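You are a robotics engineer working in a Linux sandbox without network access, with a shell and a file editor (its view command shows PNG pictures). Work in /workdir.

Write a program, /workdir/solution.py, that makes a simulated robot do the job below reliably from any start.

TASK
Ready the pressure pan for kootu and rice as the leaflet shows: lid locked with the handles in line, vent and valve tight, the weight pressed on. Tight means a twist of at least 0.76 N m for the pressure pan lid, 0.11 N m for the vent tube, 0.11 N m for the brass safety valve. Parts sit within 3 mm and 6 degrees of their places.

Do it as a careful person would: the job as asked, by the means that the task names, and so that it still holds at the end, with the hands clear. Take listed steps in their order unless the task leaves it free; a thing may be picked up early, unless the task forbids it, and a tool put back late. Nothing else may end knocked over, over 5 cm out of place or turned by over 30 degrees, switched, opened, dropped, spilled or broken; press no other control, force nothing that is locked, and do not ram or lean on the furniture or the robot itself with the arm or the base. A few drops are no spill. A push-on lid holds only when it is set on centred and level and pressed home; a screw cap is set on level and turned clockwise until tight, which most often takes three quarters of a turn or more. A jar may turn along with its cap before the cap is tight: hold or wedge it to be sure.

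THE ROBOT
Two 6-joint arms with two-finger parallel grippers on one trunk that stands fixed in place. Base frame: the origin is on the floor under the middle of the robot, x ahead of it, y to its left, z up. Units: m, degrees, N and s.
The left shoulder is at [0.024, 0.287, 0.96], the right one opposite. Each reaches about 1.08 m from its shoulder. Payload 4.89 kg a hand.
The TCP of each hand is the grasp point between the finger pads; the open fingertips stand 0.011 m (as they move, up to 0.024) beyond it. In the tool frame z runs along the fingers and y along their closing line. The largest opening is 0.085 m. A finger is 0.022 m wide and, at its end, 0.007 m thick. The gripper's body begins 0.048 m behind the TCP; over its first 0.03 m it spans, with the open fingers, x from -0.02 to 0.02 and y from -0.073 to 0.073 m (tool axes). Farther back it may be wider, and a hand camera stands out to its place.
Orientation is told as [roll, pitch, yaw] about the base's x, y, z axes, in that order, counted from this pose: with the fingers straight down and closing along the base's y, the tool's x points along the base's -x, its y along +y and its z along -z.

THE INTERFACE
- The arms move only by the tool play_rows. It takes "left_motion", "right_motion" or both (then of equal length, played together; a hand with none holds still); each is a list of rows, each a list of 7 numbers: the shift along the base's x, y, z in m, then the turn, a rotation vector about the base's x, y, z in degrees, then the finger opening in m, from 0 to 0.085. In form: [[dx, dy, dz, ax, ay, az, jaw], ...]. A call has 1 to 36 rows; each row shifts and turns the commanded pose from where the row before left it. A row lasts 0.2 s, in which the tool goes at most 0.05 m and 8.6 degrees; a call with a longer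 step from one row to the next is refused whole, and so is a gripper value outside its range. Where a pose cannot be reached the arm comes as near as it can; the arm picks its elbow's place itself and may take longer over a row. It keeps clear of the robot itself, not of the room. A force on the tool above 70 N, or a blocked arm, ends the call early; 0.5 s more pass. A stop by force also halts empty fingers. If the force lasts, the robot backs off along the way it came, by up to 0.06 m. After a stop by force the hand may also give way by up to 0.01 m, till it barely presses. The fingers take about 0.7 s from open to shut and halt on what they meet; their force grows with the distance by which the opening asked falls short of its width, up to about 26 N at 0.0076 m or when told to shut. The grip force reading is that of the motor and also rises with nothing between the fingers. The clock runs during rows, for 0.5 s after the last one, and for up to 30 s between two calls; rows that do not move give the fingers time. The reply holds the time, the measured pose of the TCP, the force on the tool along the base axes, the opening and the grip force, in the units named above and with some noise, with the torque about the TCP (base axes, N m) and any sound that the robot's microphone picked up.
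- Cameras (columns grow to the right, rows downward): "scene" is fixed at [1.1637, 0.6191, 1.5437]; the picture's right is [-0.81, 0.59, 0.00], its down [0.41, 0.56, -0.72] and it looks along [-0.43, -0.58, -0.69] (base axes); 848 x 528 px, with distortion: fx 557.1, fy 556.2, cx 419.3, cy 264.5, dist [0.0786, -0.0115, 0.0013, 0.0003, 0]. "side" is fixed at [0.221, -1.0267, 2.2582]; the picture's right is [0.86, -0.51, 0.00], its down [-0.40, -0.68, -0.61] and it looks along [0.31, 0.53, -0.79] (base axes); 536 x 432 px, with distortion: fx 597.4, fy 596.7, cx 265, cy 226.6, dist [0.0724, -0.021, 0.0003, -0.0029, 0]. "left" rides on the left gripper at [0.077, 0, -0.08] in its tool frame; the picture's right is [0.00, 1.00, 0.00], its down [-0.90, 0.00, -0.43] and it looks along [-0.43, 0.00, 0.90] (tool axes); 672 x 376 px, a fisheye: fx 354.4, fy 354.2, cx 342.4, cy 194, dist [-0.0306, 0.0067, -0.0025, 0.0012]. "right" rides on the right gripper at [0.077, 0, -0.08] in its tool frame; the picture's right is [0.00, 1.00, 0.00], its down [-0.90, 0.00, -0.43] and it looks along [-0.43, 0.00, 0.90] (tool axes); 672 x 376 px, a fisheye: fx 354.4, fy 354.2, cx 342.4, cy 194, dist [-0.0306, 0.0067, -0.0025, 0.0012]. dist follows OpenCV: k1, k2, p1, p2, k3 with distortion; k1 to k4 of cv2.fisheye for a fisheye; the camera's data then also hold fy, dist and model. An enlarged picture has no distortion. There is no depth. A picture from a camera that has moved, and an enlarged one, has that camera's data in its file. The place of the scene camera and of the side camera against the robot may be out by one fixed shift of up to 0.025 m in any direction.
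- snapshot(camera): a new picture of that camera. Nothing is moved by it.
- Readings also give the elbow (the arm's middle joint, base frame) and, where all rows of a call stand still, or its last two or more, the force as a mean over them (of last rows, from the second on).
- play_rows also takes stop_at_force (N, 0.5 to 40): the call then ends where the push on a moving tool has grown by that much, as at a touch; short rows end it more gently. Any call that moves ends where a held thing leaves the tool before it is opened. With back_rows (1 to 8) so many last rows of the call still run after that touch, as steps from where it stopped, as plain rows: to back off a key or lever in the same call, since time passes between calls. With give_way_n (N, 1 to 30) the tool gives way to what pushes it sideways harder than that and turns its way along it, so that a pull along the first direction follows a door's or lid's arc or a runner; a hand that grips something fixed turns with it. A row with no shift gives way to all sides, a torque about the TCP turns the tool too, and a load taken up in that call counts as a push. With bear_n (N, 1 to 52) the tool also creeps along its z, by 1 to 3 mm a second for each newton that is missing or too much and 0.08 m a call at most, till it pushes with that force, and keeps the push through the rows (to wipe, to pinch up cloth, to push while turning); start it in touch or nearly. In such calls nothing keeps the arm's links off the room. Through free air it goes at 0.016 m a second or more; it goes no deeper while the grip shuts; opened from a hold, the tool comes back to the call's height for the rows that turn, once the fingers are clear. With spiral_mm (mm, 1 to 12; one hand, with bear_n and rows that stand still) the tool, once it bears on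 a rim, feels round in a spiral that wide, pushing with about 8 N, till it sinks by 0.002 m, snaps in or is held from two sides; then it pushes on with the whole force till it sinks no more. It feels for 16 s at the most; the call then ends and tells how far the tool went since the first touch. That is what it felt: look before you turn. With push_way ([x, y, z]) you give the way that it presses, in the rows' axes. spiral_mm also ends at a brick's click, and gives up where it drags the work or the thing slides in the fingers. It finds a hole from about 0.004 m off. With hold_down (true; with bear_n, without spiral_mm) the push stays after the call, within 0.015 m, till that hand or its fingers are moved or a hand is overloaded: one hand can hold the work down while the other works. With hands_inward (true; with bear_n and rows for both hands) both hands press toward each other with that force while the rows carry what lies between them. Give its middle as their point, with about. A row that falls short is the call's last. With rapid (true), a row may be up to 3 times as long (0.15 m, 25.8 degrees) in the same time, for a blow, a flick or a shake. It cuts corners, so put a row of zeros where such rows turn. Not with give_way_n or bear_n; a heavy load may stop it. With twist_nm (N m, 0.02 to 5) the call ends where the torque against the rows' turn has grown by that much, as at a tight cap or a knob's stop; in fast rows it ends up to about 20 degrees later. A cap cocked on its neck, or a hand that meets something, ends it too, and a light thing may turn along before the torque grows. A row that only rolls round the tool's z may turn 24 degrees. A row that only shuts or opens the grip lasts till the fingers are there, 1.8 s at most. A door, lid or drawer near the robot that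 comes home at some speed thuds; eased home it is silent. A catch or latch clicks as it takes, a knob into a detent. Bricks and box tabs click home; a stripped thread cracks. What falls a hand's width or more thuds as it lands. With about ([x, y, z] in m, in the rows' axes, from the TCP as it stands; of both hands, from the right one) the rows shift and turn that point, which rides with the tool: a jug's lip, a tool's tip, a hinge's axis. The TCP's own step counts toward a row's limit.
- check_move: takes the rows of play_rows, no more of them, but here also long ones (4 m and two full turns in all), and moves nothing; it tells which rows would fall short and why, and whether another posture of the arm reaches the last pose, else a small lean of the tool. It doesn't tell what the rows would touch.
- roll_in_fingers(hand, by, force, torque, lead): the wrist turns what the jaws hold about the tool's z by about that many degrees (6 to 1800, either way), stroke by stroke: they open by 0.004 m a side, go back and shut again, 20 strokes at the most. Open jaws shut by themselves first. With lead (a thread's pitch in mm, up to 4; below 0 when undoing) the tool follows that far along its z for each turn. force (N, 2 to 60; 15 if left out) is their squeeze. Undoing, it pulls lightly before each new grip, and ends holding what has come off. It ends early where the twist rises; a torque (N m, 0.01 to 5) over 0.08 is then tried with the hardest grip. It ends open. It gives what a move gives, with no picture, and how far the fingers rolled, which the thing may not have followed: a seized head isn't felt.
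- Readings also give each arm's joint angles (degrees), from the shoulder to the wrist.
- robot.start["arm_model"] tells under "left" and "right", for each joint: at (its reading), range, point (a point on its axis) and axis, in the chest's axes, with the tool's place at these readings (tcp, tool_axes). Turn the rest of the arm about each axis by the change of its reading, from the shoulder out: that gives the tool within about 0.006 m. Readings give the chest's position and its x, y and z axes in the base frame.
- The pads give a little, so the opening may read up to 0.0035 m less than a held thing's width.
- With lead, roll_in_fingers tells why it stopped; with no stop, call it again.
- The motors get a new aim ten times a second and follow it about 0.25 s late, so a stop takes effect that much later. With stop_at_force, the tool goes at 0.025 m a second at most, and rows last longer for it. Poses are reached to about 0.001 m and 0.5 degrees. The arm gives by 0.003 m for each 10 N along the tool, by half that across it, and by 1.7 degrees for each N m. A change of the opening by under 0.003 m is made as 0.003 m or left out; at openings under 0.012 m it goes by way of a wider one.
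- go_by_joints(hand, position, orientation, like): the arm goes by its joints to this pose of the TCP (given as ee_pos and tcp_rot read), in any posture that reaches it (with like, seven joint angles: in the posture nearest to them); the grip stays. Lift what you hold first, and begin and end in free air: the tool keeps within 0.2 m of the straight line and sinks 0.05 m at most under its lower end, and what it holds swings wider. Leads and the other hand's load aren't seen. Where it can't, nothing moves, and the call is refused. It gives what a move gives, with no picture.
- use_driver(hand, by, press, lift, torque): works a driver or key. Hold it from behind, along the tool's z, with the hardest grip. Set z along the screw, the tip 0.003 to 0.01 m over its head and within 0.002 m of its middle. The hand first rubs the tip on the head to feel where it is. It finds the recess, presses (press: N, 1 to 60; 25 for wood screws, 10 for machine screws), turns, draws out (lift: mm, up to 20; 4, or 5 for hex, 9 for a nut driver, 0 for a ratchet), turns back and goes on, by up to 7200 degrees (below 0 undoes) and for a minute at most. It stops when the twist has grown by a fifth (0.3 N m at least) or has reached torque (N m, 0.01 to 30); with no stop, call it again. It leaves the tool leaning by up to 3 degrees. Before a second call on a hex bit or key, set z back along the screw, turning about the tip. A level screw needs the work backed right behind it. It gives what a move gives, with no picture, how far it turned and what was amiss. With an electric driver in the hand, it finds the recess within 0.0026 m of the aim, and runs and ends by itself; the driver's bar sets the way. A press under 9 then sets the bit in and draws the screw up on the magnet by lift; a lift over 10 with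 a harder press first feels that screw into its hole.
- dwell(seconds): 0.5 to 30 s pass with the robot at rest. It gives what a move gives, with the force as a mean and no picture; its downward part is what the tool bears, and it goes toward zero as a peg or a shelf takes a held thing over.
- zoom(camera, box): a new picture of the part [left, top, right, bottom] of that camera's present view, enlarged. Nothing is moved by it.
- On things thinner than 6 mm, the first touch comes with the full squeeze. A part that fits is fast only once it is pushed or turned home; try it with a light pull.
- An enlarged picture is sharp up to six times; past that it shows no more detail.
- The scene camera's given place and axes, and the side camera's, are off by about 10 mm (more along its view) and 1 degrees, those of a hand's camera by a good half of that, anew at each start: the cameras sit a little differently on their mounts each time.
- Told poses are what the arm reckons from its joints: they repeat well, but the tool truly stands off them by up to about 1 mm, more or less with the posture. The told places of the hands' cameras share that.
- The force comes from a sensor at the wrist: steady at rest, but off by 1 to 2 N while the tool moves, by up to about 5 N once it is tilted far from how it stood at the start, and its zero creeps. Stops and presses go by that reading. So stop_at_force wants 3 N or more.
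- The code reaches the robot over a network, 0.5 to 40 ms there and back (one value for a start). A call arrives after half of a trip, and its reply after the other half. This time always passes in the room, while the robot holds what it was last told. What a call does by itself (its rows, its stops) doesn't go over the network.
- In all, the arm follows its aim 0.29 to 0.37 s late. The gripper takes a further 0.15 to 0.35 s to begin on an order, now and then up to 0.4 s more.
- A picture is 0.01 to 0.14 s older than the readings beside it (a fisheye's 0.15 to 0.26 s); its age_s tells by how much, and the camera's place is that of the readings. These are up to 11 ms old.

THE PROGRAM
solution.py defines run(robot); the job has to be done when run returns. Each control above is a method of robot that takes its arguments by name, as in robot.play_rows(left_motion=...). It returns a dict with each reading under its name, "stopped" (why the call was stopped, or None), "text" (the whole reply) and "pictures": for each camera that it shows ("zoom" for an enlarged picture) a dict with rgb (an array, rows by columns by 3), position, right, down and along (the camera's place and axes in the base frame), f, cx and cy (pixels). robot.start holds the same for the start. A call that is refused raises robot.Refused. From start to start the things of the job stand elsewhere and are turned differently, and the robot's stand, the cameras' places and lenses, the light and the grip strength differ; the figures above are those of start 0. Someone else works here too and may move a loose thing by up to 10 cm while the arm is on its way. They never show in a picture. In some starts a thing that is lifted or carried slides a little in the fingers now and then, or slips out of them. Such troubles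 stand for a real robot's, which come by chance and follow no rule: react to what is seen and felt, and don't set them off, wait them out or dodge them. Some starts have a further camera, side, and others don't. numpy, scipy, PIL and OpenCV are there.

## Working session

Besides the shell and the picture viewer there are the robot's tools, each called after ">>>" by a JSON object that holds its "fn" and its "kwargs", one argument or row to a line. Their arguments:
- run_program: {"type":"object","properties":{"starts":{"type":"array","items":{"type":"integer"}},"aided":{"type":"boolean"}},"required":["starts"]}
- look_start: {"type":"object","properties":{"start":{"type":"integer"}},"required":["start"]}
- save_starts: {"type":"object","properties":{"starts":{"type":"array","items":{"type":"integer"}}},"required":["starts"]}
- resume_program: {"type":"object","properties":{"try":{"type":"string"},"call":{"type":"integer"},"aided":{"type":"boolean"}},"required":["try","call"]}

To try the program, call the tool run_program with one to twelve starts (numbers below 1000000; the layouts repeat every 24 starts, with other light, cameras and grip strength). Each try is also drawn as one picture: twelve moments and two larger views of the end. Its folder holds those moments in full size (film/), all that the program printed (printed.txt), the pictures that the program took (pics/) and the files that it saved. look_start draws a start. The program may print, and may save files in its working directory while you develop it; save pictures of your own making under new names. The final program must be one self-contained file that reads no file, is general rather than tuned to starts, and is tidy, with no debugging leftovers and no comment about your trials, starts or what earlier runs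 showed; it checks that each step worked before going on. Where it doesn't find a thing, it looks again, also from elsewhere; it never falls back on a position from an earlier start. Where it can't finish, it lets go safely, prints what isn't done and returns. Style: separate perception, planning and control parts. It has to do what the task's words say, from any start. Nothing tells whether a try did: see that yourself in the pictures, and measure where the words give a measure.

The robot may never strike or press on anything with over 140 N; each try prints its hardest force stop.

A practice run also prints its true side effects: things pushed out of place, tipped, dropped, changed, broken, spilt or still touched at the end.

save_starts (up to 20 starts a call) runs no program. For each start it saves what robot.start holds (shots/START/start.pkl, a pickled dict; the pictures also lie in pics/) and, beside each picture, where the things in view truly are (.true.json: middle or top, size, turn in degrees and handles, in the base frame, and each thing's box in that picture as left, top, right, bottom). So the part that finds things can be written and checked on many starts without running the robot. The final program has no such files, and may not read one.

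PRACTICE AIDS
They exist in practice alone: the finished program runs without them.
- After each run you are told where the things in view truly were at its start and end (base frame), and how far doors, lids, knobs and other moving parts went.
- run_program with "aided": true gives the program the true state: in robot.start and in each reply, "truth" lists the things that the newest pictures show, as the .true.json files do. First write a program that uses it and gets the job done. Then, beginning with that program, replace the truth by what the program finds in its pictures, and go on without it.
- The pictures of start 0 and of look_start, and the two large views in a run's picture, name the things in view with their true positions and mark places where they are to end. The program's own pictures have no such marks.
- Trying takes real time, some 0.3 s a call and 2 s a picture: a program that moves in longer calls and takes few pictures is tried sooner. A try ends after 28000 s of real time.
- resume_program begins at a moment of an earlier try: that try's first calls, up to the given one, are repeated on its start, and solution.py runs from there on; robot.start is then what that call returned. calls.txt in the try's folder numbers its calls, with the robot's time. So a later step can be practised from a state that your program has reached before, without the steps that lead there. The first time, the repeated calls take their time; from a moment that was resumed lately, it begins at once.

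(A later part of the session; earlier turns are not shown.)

```bash
cd /workdir && cat src/4_planning.py src/5_control.py
```

```text
# ======================================================================================
# Planning: reach, grips, routes and where the pan has to stand
# ======================================================================================

ARM_BASES = {"left": vec(0.06, 0.42), "right": vec(0.06, -0.42)}
CAMERA_PLACE = vec(0.077, 0, -0.08)
YAW_LIMIT = 122
LID_FOOT = 0.105                  # the height of the closed lid's foot above the pan's
WEIGHT_FOOT = 0.0205              # that of the weight's foot above the vent tube's


def spare_reach(side, p):
    """How much farther out an upright hand could go at that height."""
    stretch = np.sqrt(max(0.817 ** 2 - (p[2] - 0.718) ** 2, 0)) + 0.1
    return np.hypot(stretch, 0.134) - norm(p[:2] - ARM_BASES[side])


def within_reach(side, pose, spare=0.006):
    """The pose, drawn in toward the shoulder as far as an upright hand needs."""
    short = max(0.0, spare - spare_reach(side, pose.p))
    return pose.shifted(np.r_[unit(ARM_BASES[side] - pose.p[:2]) * short, 0])


def upright(tool):
    """A tool pose with its axes swapped so that z points up and the yaw is the hand's."""
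    return Pose(tool.p, tool.R @ FINGERS_DOWN)


def viewing_pose(target, distance, yaw=0.0, slant=0.0, ahead=17.0, aside=0.0):
    """The tool pose whose camera sees the target so many degrees off the fingers' direction."""
    pose = hand_pose([0, 0, 0], yaw, slant)
    sight = turn([aside, -ahead, 0]) @ UP
    return pose.shifted(target - pose @ (CAMERA_PLACE + distance * sight))


class Grip:
    """How a thing is held: the fingertips' place and the hand's yaw in the thing's frame.

    opening, release: the fingers' gap before and after; hover: the height of the last look;
    sag: how far the thing's own weight may tip it in the fingers;
    droop: how much lower it may come to hang if it slides.
    """

    def __init__(self, tips, width, opening, release, hover, yaw=0.0, sag=0.0, droop=0.006):
        self.tool = hand_pose(vec(*tips) + UP * fingertip(width), yaw)
        self.pinch = Pose(UP * (fingertip(width) - 0.006))      # in the tool's axes
        self.width, self.opening, self.release = width, opening, release
        self.hover, self.sag, self.droop = hover, sag, droop


def wall_grip(food_top):
    """An inner pan is held by its wall, as deep as its food allows: the deeper, the less it sags."""
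    return Grip((0, -0.0645, food_top), 0.0032, 0.022, 0.0125, 0.061 - food_top, sag=6, droop=0.036)


GRIPS = {TRIVET: Grip((-0.0645, 0, 0.086), 0.0221, 0.040, 0.031, 0.030, sag=1.5, droop=0.02),
         RICE: wall_grip(0.026),
         CABBAGE: wall_grip(0.029),
         COVER: Grip((0, 0, 0.0115), 0.0174, 0.036, 0.030, 0.030),
         LID: Grip((-0.0255, 0, 0.0390), 0.0582, 0.075, 0.072, 0.028, yaw=90, sag=1.5, droop=0.012),
         RED_WASHER: Grip((0, 0, -0.0058), 0.0221, 0.036, 0.032, 0.024),
         BLACK_WASHER: Grip((0, 0, -0.0058), 0.0259, 0.040, 0.036, 0.024),
         VENT: Grip((0, 0, 0.002), 0.0189, 0.034, 0.028, 0.048),
         VALVE: Grip((0, 0, 0.0025), 0.0250, 0.040, 0.034, 0.026),
         WEIGHT: Grip((0, 0, 0.028), 0.0221, 0.038, 0.036, 0.030)}
LID_HANDLE_GRIP = Grip((0.094, 0, 0.017), 0.0499, 0.062, 0.064, 0.035, yaw=180)
PAN_HANDLE_WIDTH = 0.0317
PAN_HANDLE_TOOL = hand_pose((0.207, 0, 0.087), 180, 70) @ Pose(-UP * fingertip(PAN_HANDLE_WIDTH))


def hand_hull(opening):
    """Points on the underside of the fingers, knuckles, body and camera, in the tool's axes."""
    tip, half = fingertip(opening), opening / 2

    def both(*ys):
        return np.r_[ys, np.negative(ys)]

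    return np.vstack([grid(both(0.011), both(half, half + 0.014), [tip]),
                      grid(span(0.02, 0.02), both(0, half + 0.015, half + 0.03), [tip - 0.040]),
                      grid(span(0.04, 0.02), span(0.06, 0.02), [tip - 0.066]),
                      grid([0.06, 0.08, 0.1], span(0.04, 0.02), [-0.060])])


def columns(shape, pose):
    """A thing as upright cylinders: rows of x, y, radius and top."""
    return np.array([[*(pose @ vec(x, 0, 0))[:2], radius, pose.p[2] + top]
                     for x, radius, top in shape.columns])


def underside(shape):
    return np.vstack([circlet(radius * share, 0, max(6, int(300 * radius * share))) + [x, 0, 0]
                      for x, radius, _ in shape.columns for share in (0.5, 1.0)])


def headroom(points, obstacles, margin):
    """How far the points could sink before one comes within the margin of an obstacle."""
    near = norm(points[:, None, :2] - obstacles[:, :2]) < obstacles[:, 2] + margin
    return np.where(near, points[:, 2:] - obstacles[:, 3], 1.0).min(initial=1.0)


def clear_above(pose, hull, obstacles):
    return pose.raised(max(0.0, 0.012 - headroom(pose @ hull, obstacles, 0.015)))


def best_turn(side, shape, pose, obstacles, liked_yaw):
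    """Among the poses in which a thing looks alike, the one whose grip suits the hand best."""
    grip, step = GRIPS[shape], shape.period or 15
    hull = hand_hull(grip.opening)

    def cost(option):
        tool = option @ grip.tool
        yaw = upright(tool).yaw
        tight = sum(headroom(tool @ hull, obstacles, m) < 0.003 for m in (0.002, 0.006, 0.012, 0.02))
        short = max(0.0, 0.02 - spare_reach(side, tool.p + UP * grip.hover))
        return 1e4 * (abs(yaw) > YAW_LIMIT) + 150 * tight + 2e4 * short + abs(yaw - liked_yaw)

    first = pose if shape.period else pose @ level_pose([0, 0, 0], -pose.yaw)
    return min((first @ level_pose([0, 0, 0], a) for a in range(0, 360, step)), key=cost)


def posture(tool, near_yaw=0.0):
    """A tool pose as place, lean and yaw, in which motions are straight."""
    pose = upright(tool)
    return np.r_[pose.p, swing(pose.R[:, 2]), near_yaw + wrap(pose.yaw - near_yaw)]


def pose_of(state):
    return Pose(state[:3], turn(state[3:6]) @ turn_z(state[6]) @ FINGERS_DOWN)


def route(side, start, yaw, goal, hull, obstacles):
    """Waypoints that lead up, across at a height that clears the obstacles, and down."""
    z = max(start.p[2], goal.p[2])
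    ends = posture(start.at_height(z), yaw), posture(goal.at_height(z))
    z = max(clear_above(pose_of(state), hull, obstacles).p[2] for state in np.linspace(*ends, 30))
    return [within_reach(side, end.at_height(z)) for end in (start, goal)
            if z > end.p[2] + 0.002] + [goal]


def path_rows(start, yaw, waypoints, stride, sweep):
    """The steps (shift, turn) along the waypoints, eased in and out on each stretch."""
    rows, here, last = [], posture(start, yaw), start
    for waypoint in waypoints:
        change = posture(waypoint) - here
        length = max(norm(change[:3]) / stride, (norm(change[3:6]) + abs(change[6])) / sweep)
        shares = np.r_[0.5, np.ones(int(length)), 0.5] if length > 0.5 else np.ones(1)
        for share in np.cumsum(shares) / shares.sum():
            pose = pose_of(here + share * change)
            rows.append(np.r_[pose.p - last.p, turn_vector(pose.R @ last.R.T)])
            last = pose
        here = here + change
    return rows


def levelled(shape, pose):
    """The level pose nearest to a fitted one."""
    return level_pose(pose @ shape.pivot - shape.pivot, pose.yaw)


def on_table(shape, pose, eye):
    """The level pose on the table that lies on the same line of sight as a fitted one."""
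    sight, level = pose @ shape.pivot - eye, levelled(shape, pose)
    return level.shifted(sight * (TABLE_Z - level.p[2]) / sight[2])


def dipped(seat, angle, height):
    """An inner pan with only its far side down on its seat, and its axis over the seat at that height."""
    pose = seat.turned(turn(-angle * seat.R[:, 0]), seat.p + UP * height)
    return pose.raised(seat.p[2] - (pose @ vec(0, 0.062, 0))[2])


def as_gripped(grip, pose):
    """The pose that a leaning thing takes between fingers that close along a level line."""
    closing = pose.R @ grip.tool.R[:, 1]
    righting = np.degrees(np.cross(closing, unit(closing * [1, 1, 0])))
    return pose.turned(turn(righting), (pose @ grip.tool @ grip.pinch).p)


def leaning_in(pose):
    """An inner pan's pose as turned about its gripped rim, so that the hand leans off the pan's wall."""
    return pose.turned(turn(-2.5 * pose.R[:, 0]), pose @ vec(0, -0.0645, 0.036))


def room_in_pan(pan, tool):
    """The shift that keeps the fingers off the pan's wall."""
    outward = (tool.p - pan.p) * [1, 1, 0]
    return -unit(outward) * max(0.0, norm(outward) - 0.063)


def nudging_pose(rice, direction):
    """The shut hand inside the rice pan, leaning off the pan's wall, and its free way to the rice pan's."""
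    bearing = np.degrees(np.arctan2(direction[1], direction[0]))
    yaw = wrap(bearing, 180)
    slant = 14 if abs(yaw - bearing) < 1 else -14
    way, half_finger, wall = 0.006, 0.0108, 0.0638
    tips = rice @ vec(0, 0, 0.036) + direction * (wall - half_finger - way)
    return hand_pose(tips, yaw, slant) @ Pose(-UP * fingertip(0)), way


def reach_lacking(pan):
    """By how much the hands fall short of working upright, with some reach to spare, on a pan there."""
    return max(0.010 - spare_reach("left", pan @ vec(VALVE_SEAT[0], 0, 0.21)),
               0.022 - spare_reach("right", pan @ vec(0, 0, 0.18)), 0.0)


def work_place(pan, places, seen, wood, tray):
    """The nearest pose of the pan, on the table and off the trays, that both hands reach upright."""
    lane = np.abs(places[:, 1] - pan.p[1]) < 0.11
    edge = np.percentile(places[wood & lane, 0], 0.5)
    best, least = pan, np.inf
    for shift in grid(np.arange(0, -0.33, -0.005), span(0.13, 0.005), [0]):
        pose = pan.shifted(shift)
        near = norm(places[:, :2] - pose.p[:2]) < 0.099
        if pose.p[0] < edge + 0.07 or (tray & near).sum() > 2:
            continue
        cost = 20 * reach_lacking(pose) + norm(shift * [1, 1.5, 0])
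        if cost < least:
            best, least = pose, cost
    return best


# ======================================================================================
# Control: one hand with its camera
# ======================================================================================

EMPTY = 0.0007                    # shut fingers that read less than this hold nothing


class Hand:
    def __init__(self, robot, side):
        self.robot, self.side, self.heard = robot, side, ""
        self.read(robot.start)
        self.jaw = min(self.width, 0.085)
        self.lens = robot.start["pictures"].get(side) or robot.snapshot(camera=side)["pictures"][side]
        self.mount = self.pose.inverse() @ told_pose(self.lens)
        self.correction, self.calibrated = Pose([0, 0, 0]), False
        self.holds, self.load = None, None      # the shape in the fingers, its pose in the tool's axes

    def read(self, reply):
        side = self.side
        angles = Rotation.from_euler("xyz", reply[side + "_tcp_rot"], degrees=True)
        self.pose = Pose(reply[side + "_ee_pos"], angles.as_matrix() @ FINGERS_DOWN)
        self.width = reply[side + "_grip_width"]
        self.force = vec(*reply.get(side + "_mean force", reply[side + "_force"]))
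        self.torque = vec(*reply[side + "_wrist_torque"])
        self.heard += str(reply.get("heard") or "")
        joints = reply[side + "_joint angles"]
        self.wound = (joints[-1] - joints[0]) * (1 if side == "left" else -1)
        return reply

    def call(self, control, **arguments):
        return self.read(getattr(self.robot, control)(**arguments))

    def play(self, rows, **options):
        """Play steps (shift, turn) at the present opening; gives why they were stopped, if so."""
        rows = [[*map(float, row), float(self.jaw)] for row in rows]
        for first in range(0, len(rows), 36):
            reply = self.call("play_rows", **{self.side + "_motion": rows[first:first + 36]}, **options)
            if reply["stopped"]:
                return reply["stopped"]
        return None

    def rest(self, count=2, **options):
        return self.play(np.zeros((count, 6)), **options)

    def go(self, *waypoints, stride=0.045, sweep=8.0):
        """Move through free air."""
        if self.holds:
            stride = min(stride, 0.03)
        for way in (waypoints, waypoints[-1:]):
            stopped = self.play(path_rows(self.pose, self.wound, way, stride, sweep) + [np.zeros(6)] * 2)
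            self.feel_load()
            if stopped or norm(self.pose.p - way[-1].p) < 0.002:
                break
        if stopped or norm(self.pose.p - waypoints[-1].p) > 0.004:
            raise Trouble(f"the {self.side} hand did not get there ({stopped or 'out of reach'})")

    def settle(self, pose):
        """Come down onto a place again till the level miss is slight; the arm ignores tiny steps."""
        for slight in (0.0003, 0.0004, 0.0005, 0.0006):
            miss = (pose.p - self.pose.p) * [1, 1, 0]
            if norm(miss) < slight:
                break
            up, down = np.r_[0.8 * miss + UP * 0.003, 0, 0, 0], vec(0, 0, -0.001, 0, 0, 0)
            self.play([up, down, down, down, np.zeros(6)])

    def rise(self, height):
        self.go(within_reach(self.side, self.pose.raised(height)), stride=0.015)

    def feel(self, shift, force=4.0, stride=0.005, first=()):
        """Shift slowly; tells whether something was met on the way."""
        count = int(norm(shift) / stride) + 1
        rows = [*first] + [np.r_[shift / count, 0, 0, 0]] * count
        goal = self.pose.p + sum(rows)[:3]
        stopped = self.play(rows, stop_at_force=force)
        self.feel_load()
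        if not stopped and norm(self.pose.p - goal) > 0.005:
            raise Trouble(f"the {self.side} hand did not get there (out of reach)")
        return stopped is not None

    def lower_to(self, place, force=4.0, stride=0.005):
        """Sink slowly to a height or to a pose right below; tells whether something was met."""
        if not isinstance(place, Pose):
            return self.feel(UP * (place - self.pose.p[2]), force, stride)
        shift = place.p - self.pose.p
        return self.feel(UP * shift[2], force, stride, [np.r_[shift[:2], 0, 0, 0, 0]])

    def touch_down(self, depth):
        if not self.lower_to(self.pose.p[2] - depth, 3, 0.001):
            raise Trouble(f"the {self.side} hand felt nothing under it")

    def swivel(self, axis_point, angle, sweep=2.0, **options):
        """Turn about the vertical through a point."""
        count = int(abs(angle) / sweep) + 1
        about = [*map(float, (axis_point - self.pose.p)[:2]), 0.0]
        return self.play([vec(0, 0, 0, 0, 0, angle / count)] * count + [np.zeros(6)] * 3,
                         about=about, **options)

    def twist_about(self, axis_point, free_force):
        """The torque on the tool about the vertical through a point."""
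        return (self.torque + np.cross(self.pose.p - axis_point, self.force - free_force))[2]

    def open(self, opening):
        self.jaw, self.holds, self.load = opening, None, None
        self.rest()

    def shut(self, shape, pose, width):
        """Close the fingers on a thing at that pose, and make sure that they hold it."""
        self.jaw = 0.0
        self.rest(3)
        if abs(self.width - width) > 0.003 or self.width < EMPTY:
            raise Trouble(f"the fingers missed the {shape.name}")
        self.holds, self.load, self.held_width = shape, self.pose.inverse() @ pose, self.width

    def feel_load(self):
        if self.holds and self.width < max(EMPTY, self.held_width - 0.005):
            slip = Slip(self.holds, self.pose @ self.load)
            self.holds, self.load = None, None
            raise slip

    def hull(self):
        points = hand_hull(max(self.width, self.jaw))
        if self.holds not in GRIPS:
            return points
        return np.vstack([points, self.load @ underside(self.holds) + UP * GRIPS[self.holds].droop])

    def look(self, point=None, radius=None):
        """A view from the hand's camera: all of it, or enlarged around a point."""
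        if point is None:
            picture = self.robot.snapshot(camera=self.side)["pictures"][self.side]
        else:
            sight = (self.pose @ self.mount @ self.correction).inverse() @ point
            size = vec(*self.lens["rgb"].shape[1::-1])
            half = np.clip(self.lens["f"] * np.arctan2(radius, norm(sight)), 56, size[1] / 2)
            middle = np.clip(to_pixels(self.lens, sight), half, size - half)
            box = [int(round(v)) for v in (*(middle - half), *(middle + half))]
            picture = self.robot.zoom(camera=self.side, box=box)["pictures"]["zoom"]
        return View(picture, self.correction, self.pose, self.width)
```

```bash
cd /workdir && cat tmp/drift.py; python3 tmp/drift.py 039 | head -60; python3 tmp/drift.py 035 | tail -30; cat dev/hook.py; cat dev/ed.py
```

```text
import glob,re,sys,numpy as np
np.set_printoptions(precision=1,suppress=True)
for d in sorted(sum((glob.glob(f'runs/{a}*/log.txt') for a in sys.argv[1:]),[])):
    P={}; out=[]
    def snap(tag):
        out.append(tag+':'+' '.join('%+.0f%+.0f'%tuple((P[k]-P['PAN'])[:2]) for k in ('TRIVET','RICE','CABBAGE','COVER') if k in P and np.hypot(*(P[k]-P['PAN'])[:2])<20))
    for l in open(d):
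        for m in re.finditer(r'(PAN|TRIVET|RICE|CABBAGE|COVER)\[([^]]*)\]',l): P[m[1]]=np.array(m[2].split(),float)
        m=re.search(r'STEP (\d+)',l)
        if m and int(m[1]) in (3,4,6,10,15): snap(m[1])
    snap('end'); print(d.split('start')[1][:-8],' | '.join(out))
143 3:+0+1 | 4:+0+0 +0+1 | end:+0+1 -1+1 +0+0 -1+0
242 3:+1-1 | 4:+1-1 +0-2 | end:+2+0 +0-0 +0-2 -0-0
287 3:+1+1 | 4:+1+1 +0+0 | end:+1+1 +1+1 +0+1 -1+0
302 3:+2+0 | 4:+2-0 +0+2 | end:+2-0 +2+2 +0+2 +0+0
304 3:+1+0 | 4:+1+0 +1-2 | end:+2+0 +1-2 +2+0 +1+1
305 3:+0+1 | 4:+0+1 +0-1 | end:+1-0 +0-0 -1-0 +0-0
308 3:+0+1 | 4:+0+0 +0+2 | end:+0+0 +0+1 -1+2 +0+0
309 3:+1+0 | 4:+0+0 +0-2 | end:+1+0 +0-1 +0-1 +0-1
310 3:+1+0 | 4:+0-1 +0-1 | end:+0-1 +0-1 -1-1 -1+0
60 3:-2-1 | 4:-2-1 -1+0 | end:-1+1 +0+2 +0+1 -1+1
112 3:+0+0 | 4:+0+0 +0+1 | 6:+0+0 +0+0 +0+0 -1+0 | 10:+0-1 +0-1 +0-1 +0-1 | 15:+0-1 +0-1 +0-1 +0-1 | end:+1-0 +0-0 +0-0 +0+1
284 3:+1-1 | 4:+1-1 +0+0 | 6:+1-1 +0+0 +1+1 +1+0 | 10:+1-1 +0+0 +1+1 +1+0 | 15:+1-1 +0+0 +1+1 +1+1 | end:+1-1 +0+0 +1+1 +1+1
285 3:+0+1 | 4:+0+2 +0+1 | 6:+0+2 -1+1 -1+0 +0+1 | 10:+2+3 +1+2 +0+1 +0+3 | 15:+2+2 +1+1 +0+0 +0+2 | end:+2+3 +1+2 +0+1 +0+2
300 3:+0+0 | 4:+0+0 -1-2 | 6:+0+0 -1-2 +0-1 +1+0 | 10:+0+0 +0-2 +0-1 +1+0 | 15:+0+0 +0-2 +0+0 +1+0 | end:+0+0 -0-2 +0-0 +0+0
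301 3:+0+0 | 4:-1-2 -1+1 | 6:-1-2 -1+1 +0+2 -1+1 | 10:-1-2 +0+1 +0+1 -1+0 | 15:+0-1 +0+2 +1+2 +0+2 | end:-1-2 -1+1 +0+2 -1+1
302 3:+0+0 | 4:+0-0 +0-2 | 6:+0-0 +0-2 +2-0 +2-0 | 10:+2+1 +1-1 +2+1 +3+1 | 15:+2-0 +2-1 +2+1 +3+1 | end:+2-0 +2-1 +3+1 +3+1
303 3:+1+0 | 4:+1+0 +1-2 | 6:+1+0 +1-2 +2+0 +1-1 | 10:+1+0 +1-1 +1+0 +1-1 | 15:+2+0 +1-2 +2+0 +2-1 | end:+2+1 +2-1 +2+1 +2+0
304 3:-1+1 | 4:-1+1 +0-1 | 6:+0+1 +1+0 +1-1 +1+1 | 10:-1+0 +0+0 +0-2 +0+1 | 15:-1+1 +1+0 +1-1 +0+1 | end:-1+0 +0+0 +1-2 +0+1
305 3:+0+1 | 4:+0+1 +0+1 | 6:+0-0 -1-1 -1-2 -1-0 | 10:+0+2 -1+1 -2-0 -1+1 | 15:+0+2 +0-0 -1-1 -1-0 | end:+0+1 -1-1 -2-2 -2-1
306 3:+2-1 | 4:+2-1 +1-1 | 6:+2-1 +1-1 +2+0 +2-1 | 10:+2-1 +1-1 +2-1 +2-2 | 15:+1-2 +0-2 +1-1 +1-2 | end:+2+0 +1+0 +2+1 +2+0
307 3:+1+1 | 4:+1+1 +1-1 | 6:+1+1 +1-0 +1-1 +2-0 | 10:+1+1 +1-1 +1-1 +2-0 | 15:-0+1 +1+0 -0-1 +1+0 | end:-0+1 -0-0 -0-1 +1-0
60 3:+1+0 | end:+1+0 +1+2


# ---------------------------------------------------------------- DEV HOOK
import pickle, time, sys, base64, traceback
np.set_printoptions(precision=1, suppress=True, linewidth=220)
NAMES = {'pressure pan': PAN, 'lifting trivet': TRIVET, 'rice pan': RICE, 'cabbage pan': CABBAGE, 'flat pan cover': COVER,
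         'pressure pan lid': LID, 'red washer': RED_WASHER, 'black washer': BLACK_WASHER, 'vent tube': VENT,
         'brass safety valve': VALVE, 'small whistle weight': WEIGHT}
SHAPES = {k: v for k, v in list(globals().items()) if isinstance(v, Shape)}
KEY = {v: k for k, v in SHAPES.items()}
class D:
    calls = 0; pics = 0; truth = {}; fits = []; depth = 0; states = {}; lines = []; clock = 0; events = []
def log(*a):
    D.lines.append(f'[{D.calls} {D.clock:.0f}s] ' + ' '.join(str(x) for x in a))
def true_pose(shape):
    t = D.truth.get(shape)
    if not t: return None
    z = t['foot_top_z'][0] if t.get('tilt', 0) < 1 else t['centre'][2] - shape.height / 2
    return level_pose(vec(*t['centre'][:2], z) - turn_z(t['yaw']) @ vec({PAN: .0666, LID: .0645}.get(shape, 0), 0, 0), t['yaw'])
class Spy:
    def __init__(s, robot):
        s.robot = robot; s.start = robot.start; s.Refused = robot.Refused; s.note(robot.start)
    def note(s, r):
        D.clock = r.get('clock', D.clock); out = []
        for t in r.get('truth') or []:
            sh = NAMES.get(t['name'])
            if sh:
                o = D.truth.get(sh); D.truth[sh] = t
                if o and (o['centre'] != t['centre'] or o['yaw'] != t['yaw'] or o.get('tilt') != t.get('tilt')):
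                    out.append(f"{KEY[sh]}{true_pose(sh).p * 1000} y{t['yaw']:.0f} t{t.get('tilt')}")
        return ' '.join(out)
    def __getattr__(s, name):
        def f(**k):
            r = getattr(s.robot, name)(**k); D.calls += 1; moved = s.note(r)
            if name in ('zoom', 'snapshot'):
                D.pics += 1
                for key, p in r['pictures'].items(): p['file'] = '%03d_%s' % (D.pics, key)
                if moved: log('   ', moved)
                return r
            h = k.get('hand') or ('left' if 'left_motion' in k else 'right')
            if h + '_ee_pos' not in r: return r
            ex = {a[:40]: str(v)[:150] for a, v in r.items() if not a.startswith(('stopped in', 'left_', 'right_', 'chest', 'text', 'clock', 'truth', 'pictures', 'arm_model', 'left joints', 'right joints')) and v is not None}
            if 'as was asked' in ex.get('stopped', ''): ex['stopped'] = 'touch'
            fr = sys._getframe(); st = []
            while fr:
                st.append(fr.f_code.co_name); fr = fr.f_back
            st = [x for x in st if x not in ('f', 'call', 'play', 'rest', 'feel')][:2]
            opts = {a: v for a, v in k.items() if 'motion' not in a and a not in ('about', 'hand')}
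            log(h[0].upper(), '<'.join(st), opts or '', np.array(r[h + '_ee_pos']) * 1000, np.array(r[h + '_tcp_rot']), 'w%.1f' % (r[h + '_grip_width'] * 1000),
                'F', np.array(r.get(h + '_mean force', r[h + '_force'])), 'T', r[h + '_wrist_torque'], ex or '', '=>' if moved else '', moved)
            return r
        return f
def spy_fit(fn, kind):
    def g(views, shape, guess, *a, **k):
        D.depth += 1; t0 = time.time()
        try: fit = fn(views, shape, guess, *a, **k)
        finally: D.depth -= 1
        if D.depth == 0:
            vs = views if isinstance(views, list) else [views]
            for f in (fit[:2] if isinstance(fit, list) else [fit]):
                t = true_pose(shape)
                g0 = guess if isinstance(guess, Pose) else f.pose
                D.fits.append(dict(kind=kind, shape=KEY[shape], guess=(g0.p, g0.R), args=[x for x in a if not isinstance(x, Pose)], pose=(f.pose.p, f.pose.R), truth=t and (t.p, t.R), e=f.edges, c=f.colours,
                                   who=sys._getframe(1).f_code.co_name,
                                   views=[dict(pic={q: w for q, w in v.picture.items() if q != 'rgb'}, camera=(v.camera.p, v.camera.R), tool=(v.tool.p, v.tool.R), opening=v.opening,
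                                               blocked=np.packbits(v.blocked)) for v in vs]))
                log(f'   #{len(D.fits) - 1} {kind} {KEY[shape]}', vs[-1].picture.get('file'), f.pose.p * 1000, 'y%.1f t%.1f e%.2f c%.2f' % (f.pose.yaw, f.pose.tilt, f.edges, f.colours),
                    'dg', (f.pose.p - g0.p) * 1000, ('err %s %.1f' % ((f.pose.p - t.p) * 1000, wrap(f.pose.yaw - t.yaw, shape.period or 1e-9))) if t else '', '%.1fs' % (time.time() - t0))
        return fit
    return g
for _n in SPIED:
    globals()[_n] = spy_fit(globals()[_n], _n)
_lp = leaning_pose
def leaning_pose(v, s, p):
    D.depth += 1; r = _lp(v, s, p); D.depth -= 1; log('   LEAN', KEY[s], r.p * 1000, swing(r.R[:, 2])); return r
_cal = calibrate
def calibrate(*a):
    r = _cal(*a); log('   CAL', r[0].p * 1000, np.round(turn_vector(r[0].R), 2).tolist(), r[1].p * 1000, 'misfit %.2f' % (r[2] * 1000)); return r
def freeze(x):
    if isinstance(x, Shape): return ('S', KEY[x])
    if isinstance(x, Pose): return ('P', x.p, x.R)
    if isinstance(x, Counter): return ('C', [(freeze(k), v) for k, v in x.items()])
    if isinstance(x, dict): return ('D', [(freeze(k), freeze(v)) for k, v in x.items()])
    if isinstance(x, set): return ('T', [freeze(v) for v in x])
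    return ('V', x)
def thaw(x):
    return {'S': lambda: SHAPES[x[1]], 'P': lambda: Pose(x[1], x[2]), 'D': lambda: {thaw(k): thaw(v) for k, v in x[1]},
            'C': lambda: Counter({thaw(k): v for k, v in x[1]}), 'T': lambda: {thaw(v) for v in x[1]}, 'V': lambda: x[1]}[x[0]]()
_attempt, _steps, _run, _print = Job.attempt, Job.steps, run, print
def print(*a):
    log('!!!', *a); D.events.append(f'{D.step}@{D.calls}: ' + ' '.join(map(str, a))[:110])
class Enough(Exception): pass
def attempt(self, *a, **k):
    D.step += 1
    D.states[D.step] = (D.calls, [{k: freeze(v) for k, v in vars(o).items() if k not in ('robot', 'left', 'right', 'lens', 'mount')} for o in (self, self.left, self.right)])
    if D.step >= STOP: raise Enough()
    log('==== STEP', D.step, _steps(self)[D.step][0]); return _attempt(self, *a, **({'tries': TRIES} if TRIES else {}))
def steps(self):
    D.step = -1
    if RESUME:
        for o, st in zip((self, self.left, self.right), pickle.loads(base64.b64decode(RESUME[1]))):
            vars(o).update({k: thaw(v) for k, v in st.items()})
        D.step = RESUME[0] - 1
        return _steps(self)[RESUME[0]:]
    return _steps(self)
Job.attempt, Job.steps = attempt, steps
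def run(robot):
    t0 = time.time()
    if RESUME: D.calls = RESUME[2]
    try: _run(Spy(robot))
    except Enough: pass
    except Exception: log(traceback.format_exc()); D.events.append(traceback.format_exc()[-700:])
    open('log.txt', 'w').write('\n'.join(D.lines) + '\n'); pickle.dump(dict(fits=D.fits, states=D.states), open('dev.pkl', 'wb'))
    _print('\n'.join(D.events[-8:]), f'| calls {D.calls} pics {D.pics} {time.time() - t0:.0f}s')
def sub(p,a,b,new):
    s=open(p).read(); i=s.index(a); j=s.index(b,i+1) if b else len(s); open(p,'w').write(s[:i]+new+s[j:])
def rep(p,a,b):
    s=open(p).read(); assert a in s,a; open(p,'w').write(s.replace(a,b))
G,S,P,PL,C,T=['/workdir/src/'+x+'.py' for x in ('1_geometry','2_shapes','3_perception','4_planning','5_control','6_task')]
H='/workdir/dev/hook.py'
```

```bash
cd /workdir && cat src/3_perception.py
```

```text
# ======================================================================================
# Perception: shapes are found by their colours and edges, then fitted to the edges
# ======================================================================================

def ramp(value, low, high):
    return np.clip((value - low) / (high - low), 0.0, 1.0)


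def told_pose(picture):
    axes = np.column_stack([picture["right"], picture["down"], picture["along"]])
    return Pose(picture["position"], Rotation.from_matrix(axes).as_matrix())


def to_pixels(picture, points):
    """Where points given in a hand camera's own axes lie in its picture."""
    flat = points[..., :2] / np.maximum(points[..., 2:], 1e-4)
    if picture.get("model") == "fisheye":
        radius = norm(flat)[..., None] + 1e-9
        angle = np.arctan(radius)
        flat = flat * angle * np.polyval([*picture["dist"][::-1], 1.0], angle ** 2) / radius
    return flat * [picture["f"], picture.get("fy", picture["f"])] + [picture["cx"], picture["cy"]]


def meets_box(origin, rays, low, high):
    """Which of the stretches from origin to origin + ray pass through a box."""
    rays = np.where(np.abs(rays) < 1e-9, 1e-9, rays)
    a, b = (low - origin) / rays, (high - origin) / rays
    enter, leave = np.minimum(a, b).max(-1), np.maximum(a, b).min(-1)
    return (enter < leave) & (enter < 1) & (leave > 0)


class View:
    """A picture from a hand camera, with the camera's corrected pose and what blocks its sight."""

    DIRECTIONS = 8

    def __init__(self, picture, correction, tool, opening):
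        self.picture, self.tool, self.opening = picture, tool, opening
        self.camera = told_pose(picture) @ correction
        self.size = vec(*picture["rgb"].shape[1::-1])
        self.blocked = np.zeros(picture["rgb"].shape[:2], np.uint8)

    def project(self, points):
        return to_pixels(self.picture, (points - self.camera.p) @ self.camera.R)

    def pixel_size(self, point):
        return norm(point - self.camera.p) / self.picture["f"]

    def block(self, shape, pose):
        """Leave out of later fits the part of the picture that a thing covers."""
        rims = np.vstack([circlet(shape.radius + 0.0007, z, 24) for z in (0, shape.height)])
        pixels = np.clip(self.project(pose @ rims), -5000, 5000).astype(np.int32)
        cv2.fillConvexPoly(self.blocked, cv2.convexHull(pixels), 1)

    def inside(self, pixels):
        return ((pixels > 3) & (pixels < self.size - 4)).all(-1)

    def nearest(self, image, pixels):
        index = np.clip(np.rint(pixels), 0, self.size - 1).astype(int)
        return image[index[..., 1], index[..., 0]]

    def shows(self, points):
        """Which points lie in the picture and are hidden neither by the hand nor by its load."""
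        pixels = self.project(points)
        seen = self.inside(pixels) & (self.nearest(self.blocked, pixels) == 0)
        eye = self.tool.inverse() @ self.camera.p
        rays = (points - self.camera.p) @ self.tool.R
        tip, half = fingertip(self.opening), self.opening / 2
        for side in (vec(1, 1, 1), vec(1, -1, 1)):
            for low, high in (((-0.0118, half - 0.0005, -0.05), (0.0118, half + 0.014, tip + 0.001)),
                              ((-0.02, half, -0.05), (0.02, half + 0.032, tip - 0.037)),
                              ((-0.02, 0, -0.1), (0.02, 0.075, tip - 0.052))):
                seen &= ~meets_box(eye, rays, side * low, side * high)
        return seen

    @cached_property
    def colours(self):
        """For each colour, how surely each pixel has it."""
        rgb = cv2.GaussianBlur(self.picture["rgb"].astype(np.float32), (0, 0), 1.0)
        r, g, b = np.moveaxis(rgb, -1, 0)
        redness, yellowness = (r - g) / (r + g + 12), (g - b) / (g + b + 12)
        plain = ramp(redness, -0.17, -0.07)
        grey = plain * ramp(redness, 0.17, 0.10) * ramp(yellowness, 0.22, 0.13)
        brightness = rgb.max(-1)
        around = cv2.blur(brightness, (int(0.16 * self.picture["f"]),) * 2)
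        return {"plain": plain, "grey": grey, "teal": (1 - plain) * ramp(yellowness, 0.3, 0.15),
                "black": grey * ramp(brightness, 115, 75), "spot": ramp(brightness / (around + 1), 0.75, 0.55),
                "steel": grey * ramp(brightness, 55, 90), "red": ramp(redness, 0.17, 0.30),
                "brass": ramp(yellowness, 0.12, 0.28) * ramp(redness, -0.02, 0.03)
                * ramp(redness, 0.28, 0.2),
                "green": ramp(yellowness, 0.1, 0.2) * ramp(redness, 0.06, 0.02),
                "wood": ramp(redness, 0.04, 0.07) * ramp(yellowness, 0.10, 0.15)}

    def colour_match(self, patches, places, rotation):
        """How well a shape's coloured points match the picture at each of many places."""
        match = np.ones(len(places))
        for colour, points in patches:
            pixels = self.project(places[:, None] + points @ rotation.T)
            value = self.nearest(self.colours[colour.split()[-1]], pixels)
            value = 1 - value if colour.startswith("not") else value
            known = self.inside(pixels)
            if len(places) < 200:
                known = self.shows(places[:, None] + points @ rotation.T)
            match *= ((value * known).sum(1) + 0.3) / (known.sum(1) + 0.6)
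        return match

    def brightness(self, points):
        return np.median(self.nearest(self.picture["rgb"], self.project(points)).max(-1))

    @cached_property
    def gradients(self):
        """The colour gradient's tensor at each pixel, and the strength of a faint true edge."""
        rgb = cv2.GaussianBlur(self.picture["rgb"].astype(np.float32), (0, 0), 0.9)
        gx, gy = (cv2.Scharr(rgb, cv2.CV_32F, *order) / 32 for order in ((1, 0), (0, 1)))
        tensor = np.dstack([(gx * gx).sum(-1), (gx * gy).sum(-1), (gy * gy).sum(-1)])
        grain = np.sqrt(np.percentile(tensor[::4, ::4, 0] + tensor[::4, ::4, 2], 30))
        return tensor, 2.0 + 1.5 * grain

    def across(self, tensor, nx, ny):
        """The strength of an edge with that normal, in faint edges."""
        xx, xy, yy = tensor[..., 0], tensor[..., 1], tensor[..., 2]
        normal = xx * nx * nx + 2 * xy * nx * ny + yy * ny * ny
        return np.sqrt(np.maximum(normal - 3 * (xx + yy - normal), 0)) / self.gradients[1]

    @cached_property
    def edge_maps(self):
        angles = np.arange(self.DIRECTIONS, dtype=np.float32) * np.pi / self.DIRECTIONS
        strengths = [self.across(self.gradients[0], np.cos(a), np.sin(a)) for a in angles]
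        return np.dstack([s / (s + 2) for s in strengths]).astype(np.float32)

    def normals(self, points, tangents):
        along = unit(self.project(points + 1e-4 * tangents) - self.project(points))
        return along[..., ::-1] * [1, -1]

    def edge_match(self, maps, points, tangents):
        """The mean edge strength under each row of points."""
        pixels, normals = self.project(points), self.normals(points, tangents)
        angle = np.arctan2(normals[..., 1], normals[..., 0])
        direction = np.rint(angle * self.DIRECTIONS / np.pi).astype(int) % self.DIRECTIONS
        index = np.clip(np.rint(pixels), 0, self.size - 1).astype(int)
        strengths = maps[index[..., 1], index[..., 0], direction] * self.inside(pixels)
        return strengths.sum(-1) / max(1, strengths.shape[-1])

    def soft_edge_maps(self, blur):
        return cv2.GaussianBlur(self.edge_maps, (0, 0), max(0.6, blur))

    def outline(self, shape, pose):
        """The shape's edge points that this picture shows, and their tangents."""
        points, tangents = shape.samples(pose.inverse() @ self.camera.p)
        points, tangents = pose @ points, tangents @ pose.R.T
        seen = self.shows(points)
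        return points[seen], tangents[seen], seen.mean()

    def edge_offsets(self, points, tangents, reach):
        """For each point: its normal, the way to the edge near it (pixels), that edge's strength."""
        normals = self.normals(points, tangents)
        steps = span(2.5 * reach + 1, 0.5)
        probe = (self.project(points)[:, None] + steps[:, None] * normals[:, None]).astype(np.float32)
        tensor = cv2.remap(self.gradients[0], probe[..., 0], probe[..., 1], cv2.INTER_LINEAR)
        strength = self.across(tensor, normals[:, :1], normals[:, 1:])
        before, here, after = strength[:, :-4], strength[:, 2:-2], strength[:, 4:]
        peak = (here >= strength[:, 1:-3]) & (here >= strength[:, 3:-1])
        merit = peak * here / (here + 3) * np.exp(-0.5 * (steps[2:-2] / reach) ** 2)
        best = np.arange(len(points)), merit.argmax(1)
        bend = np.minimum(before[best] - 2 * here[best] + after[best], -1e-3)
        fine = np.clip(0.5 * (before[best] - after[best]) / bend, -0.6, 0.6)
        return normals, steps[2:-2][best[1]] + fine, here[best] * peak[best]


class Fit:
    """A shape's pose as fitted, with the share of its edges and colours that the pictures bear out."""

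    def __init__(self, shape, pose, views):
        self.pose, hits, shown = pose, [np.zeros(1)], []
        for view in views:
            points, tangents, share = view.outline(shape, pose)
            shown.append(share)
            if len(points):
                slack = 0.9 + 0.00012 / view.pixel_size(pose.p)
                _, offsets, strength = view.edge_offsets(points, tangents, slack)
                hits.append((np.abs(offsets) < slack) * ramp(strength, 0.5, 1.3))
        self.edges = np.concatenate(hits).mean() * ramp(max(shown), 0.1, 0.3)
        self.colours = max(view.colour_match(shape.colours + shape.marks, pose.p[None], pose.R)[0]
                           for view in views)
        self.merit = self.edges * np.sqrt(self.colours)
        self.good = self.edges > 0.38
        self.sure = self.edges * ramp(max(shown), 0.2, 0.5) > 0.44 and self.colours > 0.3


# How far a fit may stray from its guess: shifts along x, y, z and turns about them
RESTING = (0.01, 0.01, 0.0003, 0.1, 0.1, 10)
UPRIGHT = (0.01, 0.01, 0.003, 0.2, 0.2, 10)
LOOSE = (0.01, 0.01, 0.006, 6, 6, 10)
ASKEW = (0.02, 0.02, 0.012, 1, 1, 10)         # while the camera's place on its mount is not known


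def refine(views, shape, pose, freedom=RESTING, first_reach=3.0, frame=None):
    """Move a shape from a near guess onto the edges in the views."""
    frame = frame or Pose(pose @ shape.pivot)
    spread = vec(*freedom[:5], freedom[5] if shape.period else 0.01)
    guess, pivot, state = frame.inverse() @ pose, frame.p, np.zeros(6)
    for reach in np.geomspace(first_reach, 1.0, 7):
        stiffness, pull = np.diag(spread ** -2), -state / spread ** 2
        for view in views:
            points, tangents, _ = view.outline(shape, pose)
            if len(points) < 8:
                continue
            normals, offsets, strength = view.edge_offsets(points, tangents, reach)
            pixels = view.project(points)
            slope = np.stack([((view.project(points + 1e-5 * axis) - pixels) * normals).sum(1) / 1e-5
                              for axis in frame.R.T], 1)
            levers = frame.inverse() @ points - state[:3]
            jacobian = np.hstack([slope, np.radians(np.cross(levers, slope))])
            noise = 0.3 + 0.00005 / view.pixel_size(pivot)
            weight = strength ** 2 / (strength ** 2 + 1) / (1 + (offsets / (0.7 * reach)) ** 2) ** 2
            weight *= min(1.0, 30 / len(points)) / noise ** 2
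            stiffness += jacobian.T @ (jacobian * weight[:, None])
            pull += jacobian.T @ (weight * offsets)
        state = state + np.linalg.solve(stiffness, pull)
        pose = frame @ Pose(state[:3], turn(state[3:])) @ guess
    return Fit(shape, pose, views)


def best_apart(places, scores, distance, count):
    """The indices of the best scores whose places lie apart."""
    scores, chosen = scores.copy(), []
    while len(chosen) < count and scores.max() > 0:
        chosen.append(scores.argmax())
        scores[norm(places - places[chosen[-1]]) < distance] = 0
    return chosen


def locate(view, shape, guess, within=0.008, yaw_within=0.0, freedom=RESTING, heights=(0.0,), lean=0.0):
    """Find a shape near a guessed pose; with lean, also propped up on one side by up to that angle."""
    pixel = view.pixel_size(guess @ shape.pivot)
    step = max(1.5 * pixel, within / (8 if lean else 12))
    maps = view.soft_edge_maps(0.45 * step / pixel)
    shifts = grid(span(within, step), span(within, step), heights)
    yaw_step = min(8.0, np.degrees(1.5 * step / shape.radius))
    turns = grid(span(lean, 4), span(lean, 4), span(min(yaw_within, shape.period / 2), yaw_step))
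    poses, tried, scores = [], [], []
    for angles in turns[norm(turns[:, :2]) <= 1.15 * lean]:
        pose = (guess @ level_pose([0, 0, 0], angles[2])).turned(turn(angles * [1, 1, 0]), guess @ shape.pivot)
        pose = pose.raised(shape.radius * np.radians(norm(angles[:2])))
        points, tangents, _ = view.outline(shape, pose)
        if len(points) < 8:
            continue
        every = len(points) // 110 + 1
        edges = view.edge_match(maps, points[::every] + shifts[:, None], tangents[::every])
        colours = view.colour_match(shape.colours + shape.marks, pose.p + shifts, pose.R)
        poses.append(pose)
        tried.append(np.c_[shifts, np.tile(angles * [step / 3, step / 3, step / yaw_step], (len(shifts), 1))])
        scores.append(edges * (0.15 + colours))
    if not poses:
        return Fit(shape, guess, [view])
    tried = np.vstack(tried)
    starts = best_apart(tried, np.concatenate(scores), 2.5 * step, 2 + len(heights) + int(lean))
    return max((refine([view], shape, poses[k // len(shifts)].shifted(tried[k, :3]), freedom,
                       max(2.5, step / pixel)) for k in starts), key=lambda fit: fit.merit)


def resting_pose(view, shape, guess):
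    """Find a loose thing near a guess: level on its stand, a tray or the table, or leaning on a rim."""
    levels = np.unique(np.minimum([shape.rest_z, TRAY_Z, TABLE_Z], shape.rest_z))
    level = locate(view, shape, guess, 0.018, 30 if shape.small else 6, RESTING, levels - guess.p[2])
    if level.edges > 0.6 or shape.small or shape is PAN:
        return level
    leaning = locate(view, shape, guess.at_height(TABLE_Z), 0.016, 6, LOOSE, (0.0, 0.004), lean=8)
    leaning = locate(view, shape, leaning.pose, 0.002, 180 if shape is TRIVET else 3, LOOSE)
    return leaning if leaning.edges > level.edges + 0.12 else level


def leaning_pose(views, shape, pose):
    """Fit a thing seen from two sides; it is taken to lean only where that fits clearly better."""
    pivot = pose @ shape.pivot
    reach = 0.003 / views[0].pixel_size(pivot)
    level = refine(views, shape, pose, UPRIGHT, reach / 2)
    leaning = max((refine(views, shape, pose.turned(turn(lean), pivot), LOOSE, reach)
                   for lean in circlet(6, 0)), key=lambda fit: fit.edges)
    return (leaning if leaning.edges > level.edges + 0.08 else level).pose


def held_pose(view, shape, guess, pinch, sag):
    """Find a held thing. It may sag by some degrees, and may have slid or swung between the pads."""
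    pixel = view.pixel_size(pinch.p)
    maps, reach = view.soft_edge_maps(0.0004 / pixel), max(2.5, 0.0006 / pixel)

    def best_fit(swings, slides, freedom, count):
        tried, scores, shifts = [guess], [np.full(1, 1e-6)], slides @ pinch.R.T
        for angles in grid(span(sag, 1.5), swings, [0]):
            pose = guess.turned(turn(pinch.R @ angles), pinch.p)
            points, tangents, _ = view.outline(shape, pose)
            if len(points) >= 8:
                every = len(points) // 110 + 1
                scores.append(view.edge_match(maps, points[::every] + shifts[:, None], tangents[::every]))
                tried += [pose.shifted(shift) for shift in shifts]
        places = np.array([np.r_[pose.p, 0.02 * pose.R[:, 2]] for pose in tried])
        return max((refine([view], shape, tried[k], freedom, reach, pinch)
                    for k in best_apart(places, np.concatenate(scores), 0.0015, count)),
                   key=lambda fit: fit.edges - 8 * norm(fit.pose.p - guess.p))

    give, play = 0.05 + sag / 3, 0.0001 if shape.small else 0.001
    kept = best_fit([0], grid(span(0.001, 0.0005), [0], span(play, 0.001)),
                    (0.0007, 0.0005, play, give, give, give), 3)
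    if kept.edges > 0.7:
        return kept
    slid = best_fit(span(24, 6 if shape.height + shape.radius < 0.03 else 2),
                    grid(span(0.008, 0.0008), [0], np.arange(-0.004, 0.013, 0.0016)),
                    (0.0015, 0.0005, 0.002, give, 2, give), 5)
    return slid if slid.edges > kept.edges + 0.2 else kept


def candidates(view, shape, z, count=3):
    """The likeliest level poses of a shape that rests at height z anywhere in a wide view."""
    step = 0.0025 if shape.small else 0.004
    ahead = view.camera.R[:, 2]
    middle = view.camera.p + ahead * (z - view.camera.p[2]) / min(ahead[2], -0.3)
    places = grid(middle[0] + span(0.27, step), middle[1] + span(0.36, step), [z])
    places = places[view.shows(places + shape.pivot)]
    if not len(places):
        return []
    colours = view.colour_match(shape.colours, places, np.eye(3))
    likely = np.argsort(-colours)[:600 if shape.small else 9000]
    places, scores = places[likely], colours[likely]
    if not shape.small:
        points, tangents = shape.samples(UP, round_only=True)
        maps = view.soft_edge_maps(0.45 * step / view.pixel_size(middle))
        scores = scores * view.edge_match(maps, places[:, None] + points[::3], tangents[::3])
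    fits = [locate(view, shape, Pose(places[k]), step, 180, UPRIGHT)
            for k in best_apart(places, scores, min(0.03, 1.5 * shape.radius), count)]
    return sorted(fits, key=lambda fit: -fit.merit)


def turned_by_marks(view, shape, pose):
    """The pose, turned about its axis to where the view shows the shape's marks, if it does."""
    options = [pose @ level_pose([0, 0, 0], angle) for angle in range(0, 360, 2)]
    points = np.vstack([points for _, points in shape.marks])
    match = np.array([view.colour_match(shape.marks, one.p[None], one.R)[0] * view.shows(one @ points).mean()
                      for one in options])
    return options[sum(np.roll(match, k) for k in (-1, 0, 1)).argmax()] if match.max() > 0.6 else pose


def turned_by_edges(view, shape, pose, within):
    """The pose, turned about its axis to where the shape's edges match the view best."""
    maps = view.soft_edge_maps(0.0006 / view.pixel_size(pose.p))
    return max((pose @ level_pose([0, 0, 0], angle) for angle in span(within, 0.5)),
               key=lambda one: view.edge_match(maps, *view.outline(shape, one)[:2]))


def calibrate(sightings, shape):
    """The camera's true pose against its told one, from views of one resting thing.

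    Gives the correction, the thing's pose and the misfit of the worst view (m).
    """
    matches = []
    for view, fit in sightings:
        points, tangents, _ = view.outline(shape, fit.pose)
        normals, offsets, strength = view.edge_offsets(points, tangents, 1.2)
        sure = (strength > 1) & (np.abs(offsets) < 2)
        pixels = view.project(points) + normals * offsets[:, None]
        matches.append((view, told_pose(view.picture), fit.pose.inverse() @ points[sure],
                        pixels[sure], normals[sure] * view.pixel_size(fit.pose.p)))
    first = sightings[0][1].pose

    def unpack(x):
        return (Pose(x[:3], turn(x[3:6])),
                level_pose(first.at_height(shape.rest_z).p + x[6:9], first.yaw + x[9]))

    def misfits(x):
        correction, pose = unpack(x)
        return [((to_pixels(view.picture, (told @ correction).inverse() @ (pose @ points)) - pixels)
                 * normals).sum(1) for view, told, points, pixels, normals in matches]

    spread = vec(*[0.006] * 3, *[0.7] * 3, 0.02, 0.02, 0.0005, 3 if shape.period else 0.01)
    solved = least_squares(lambda x: np.concatenate(
        [m / (1e-4 * np.sqrt(len(m) / 6)) for m in misfits(x * spread)] + [x]), np.zeros(10))
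    worst = max(np.sqrt(np.mean(m ** 2)) for m in misfits(solved.x * spread))
    return (*unpack(solved.x * spread), worst)


def table_map(view, places):
    """For places at the table's height: whether the view shows them, shows wood, shows a tray."""
    pixels, seen = view.project(places), view.shows(places)
    return (seen, seen & (view.nearest(view.colours["wood"], pixels) > 0.5),
            seen & (view.nearest(view.colours["teal"], pixels) > 0.5))
```

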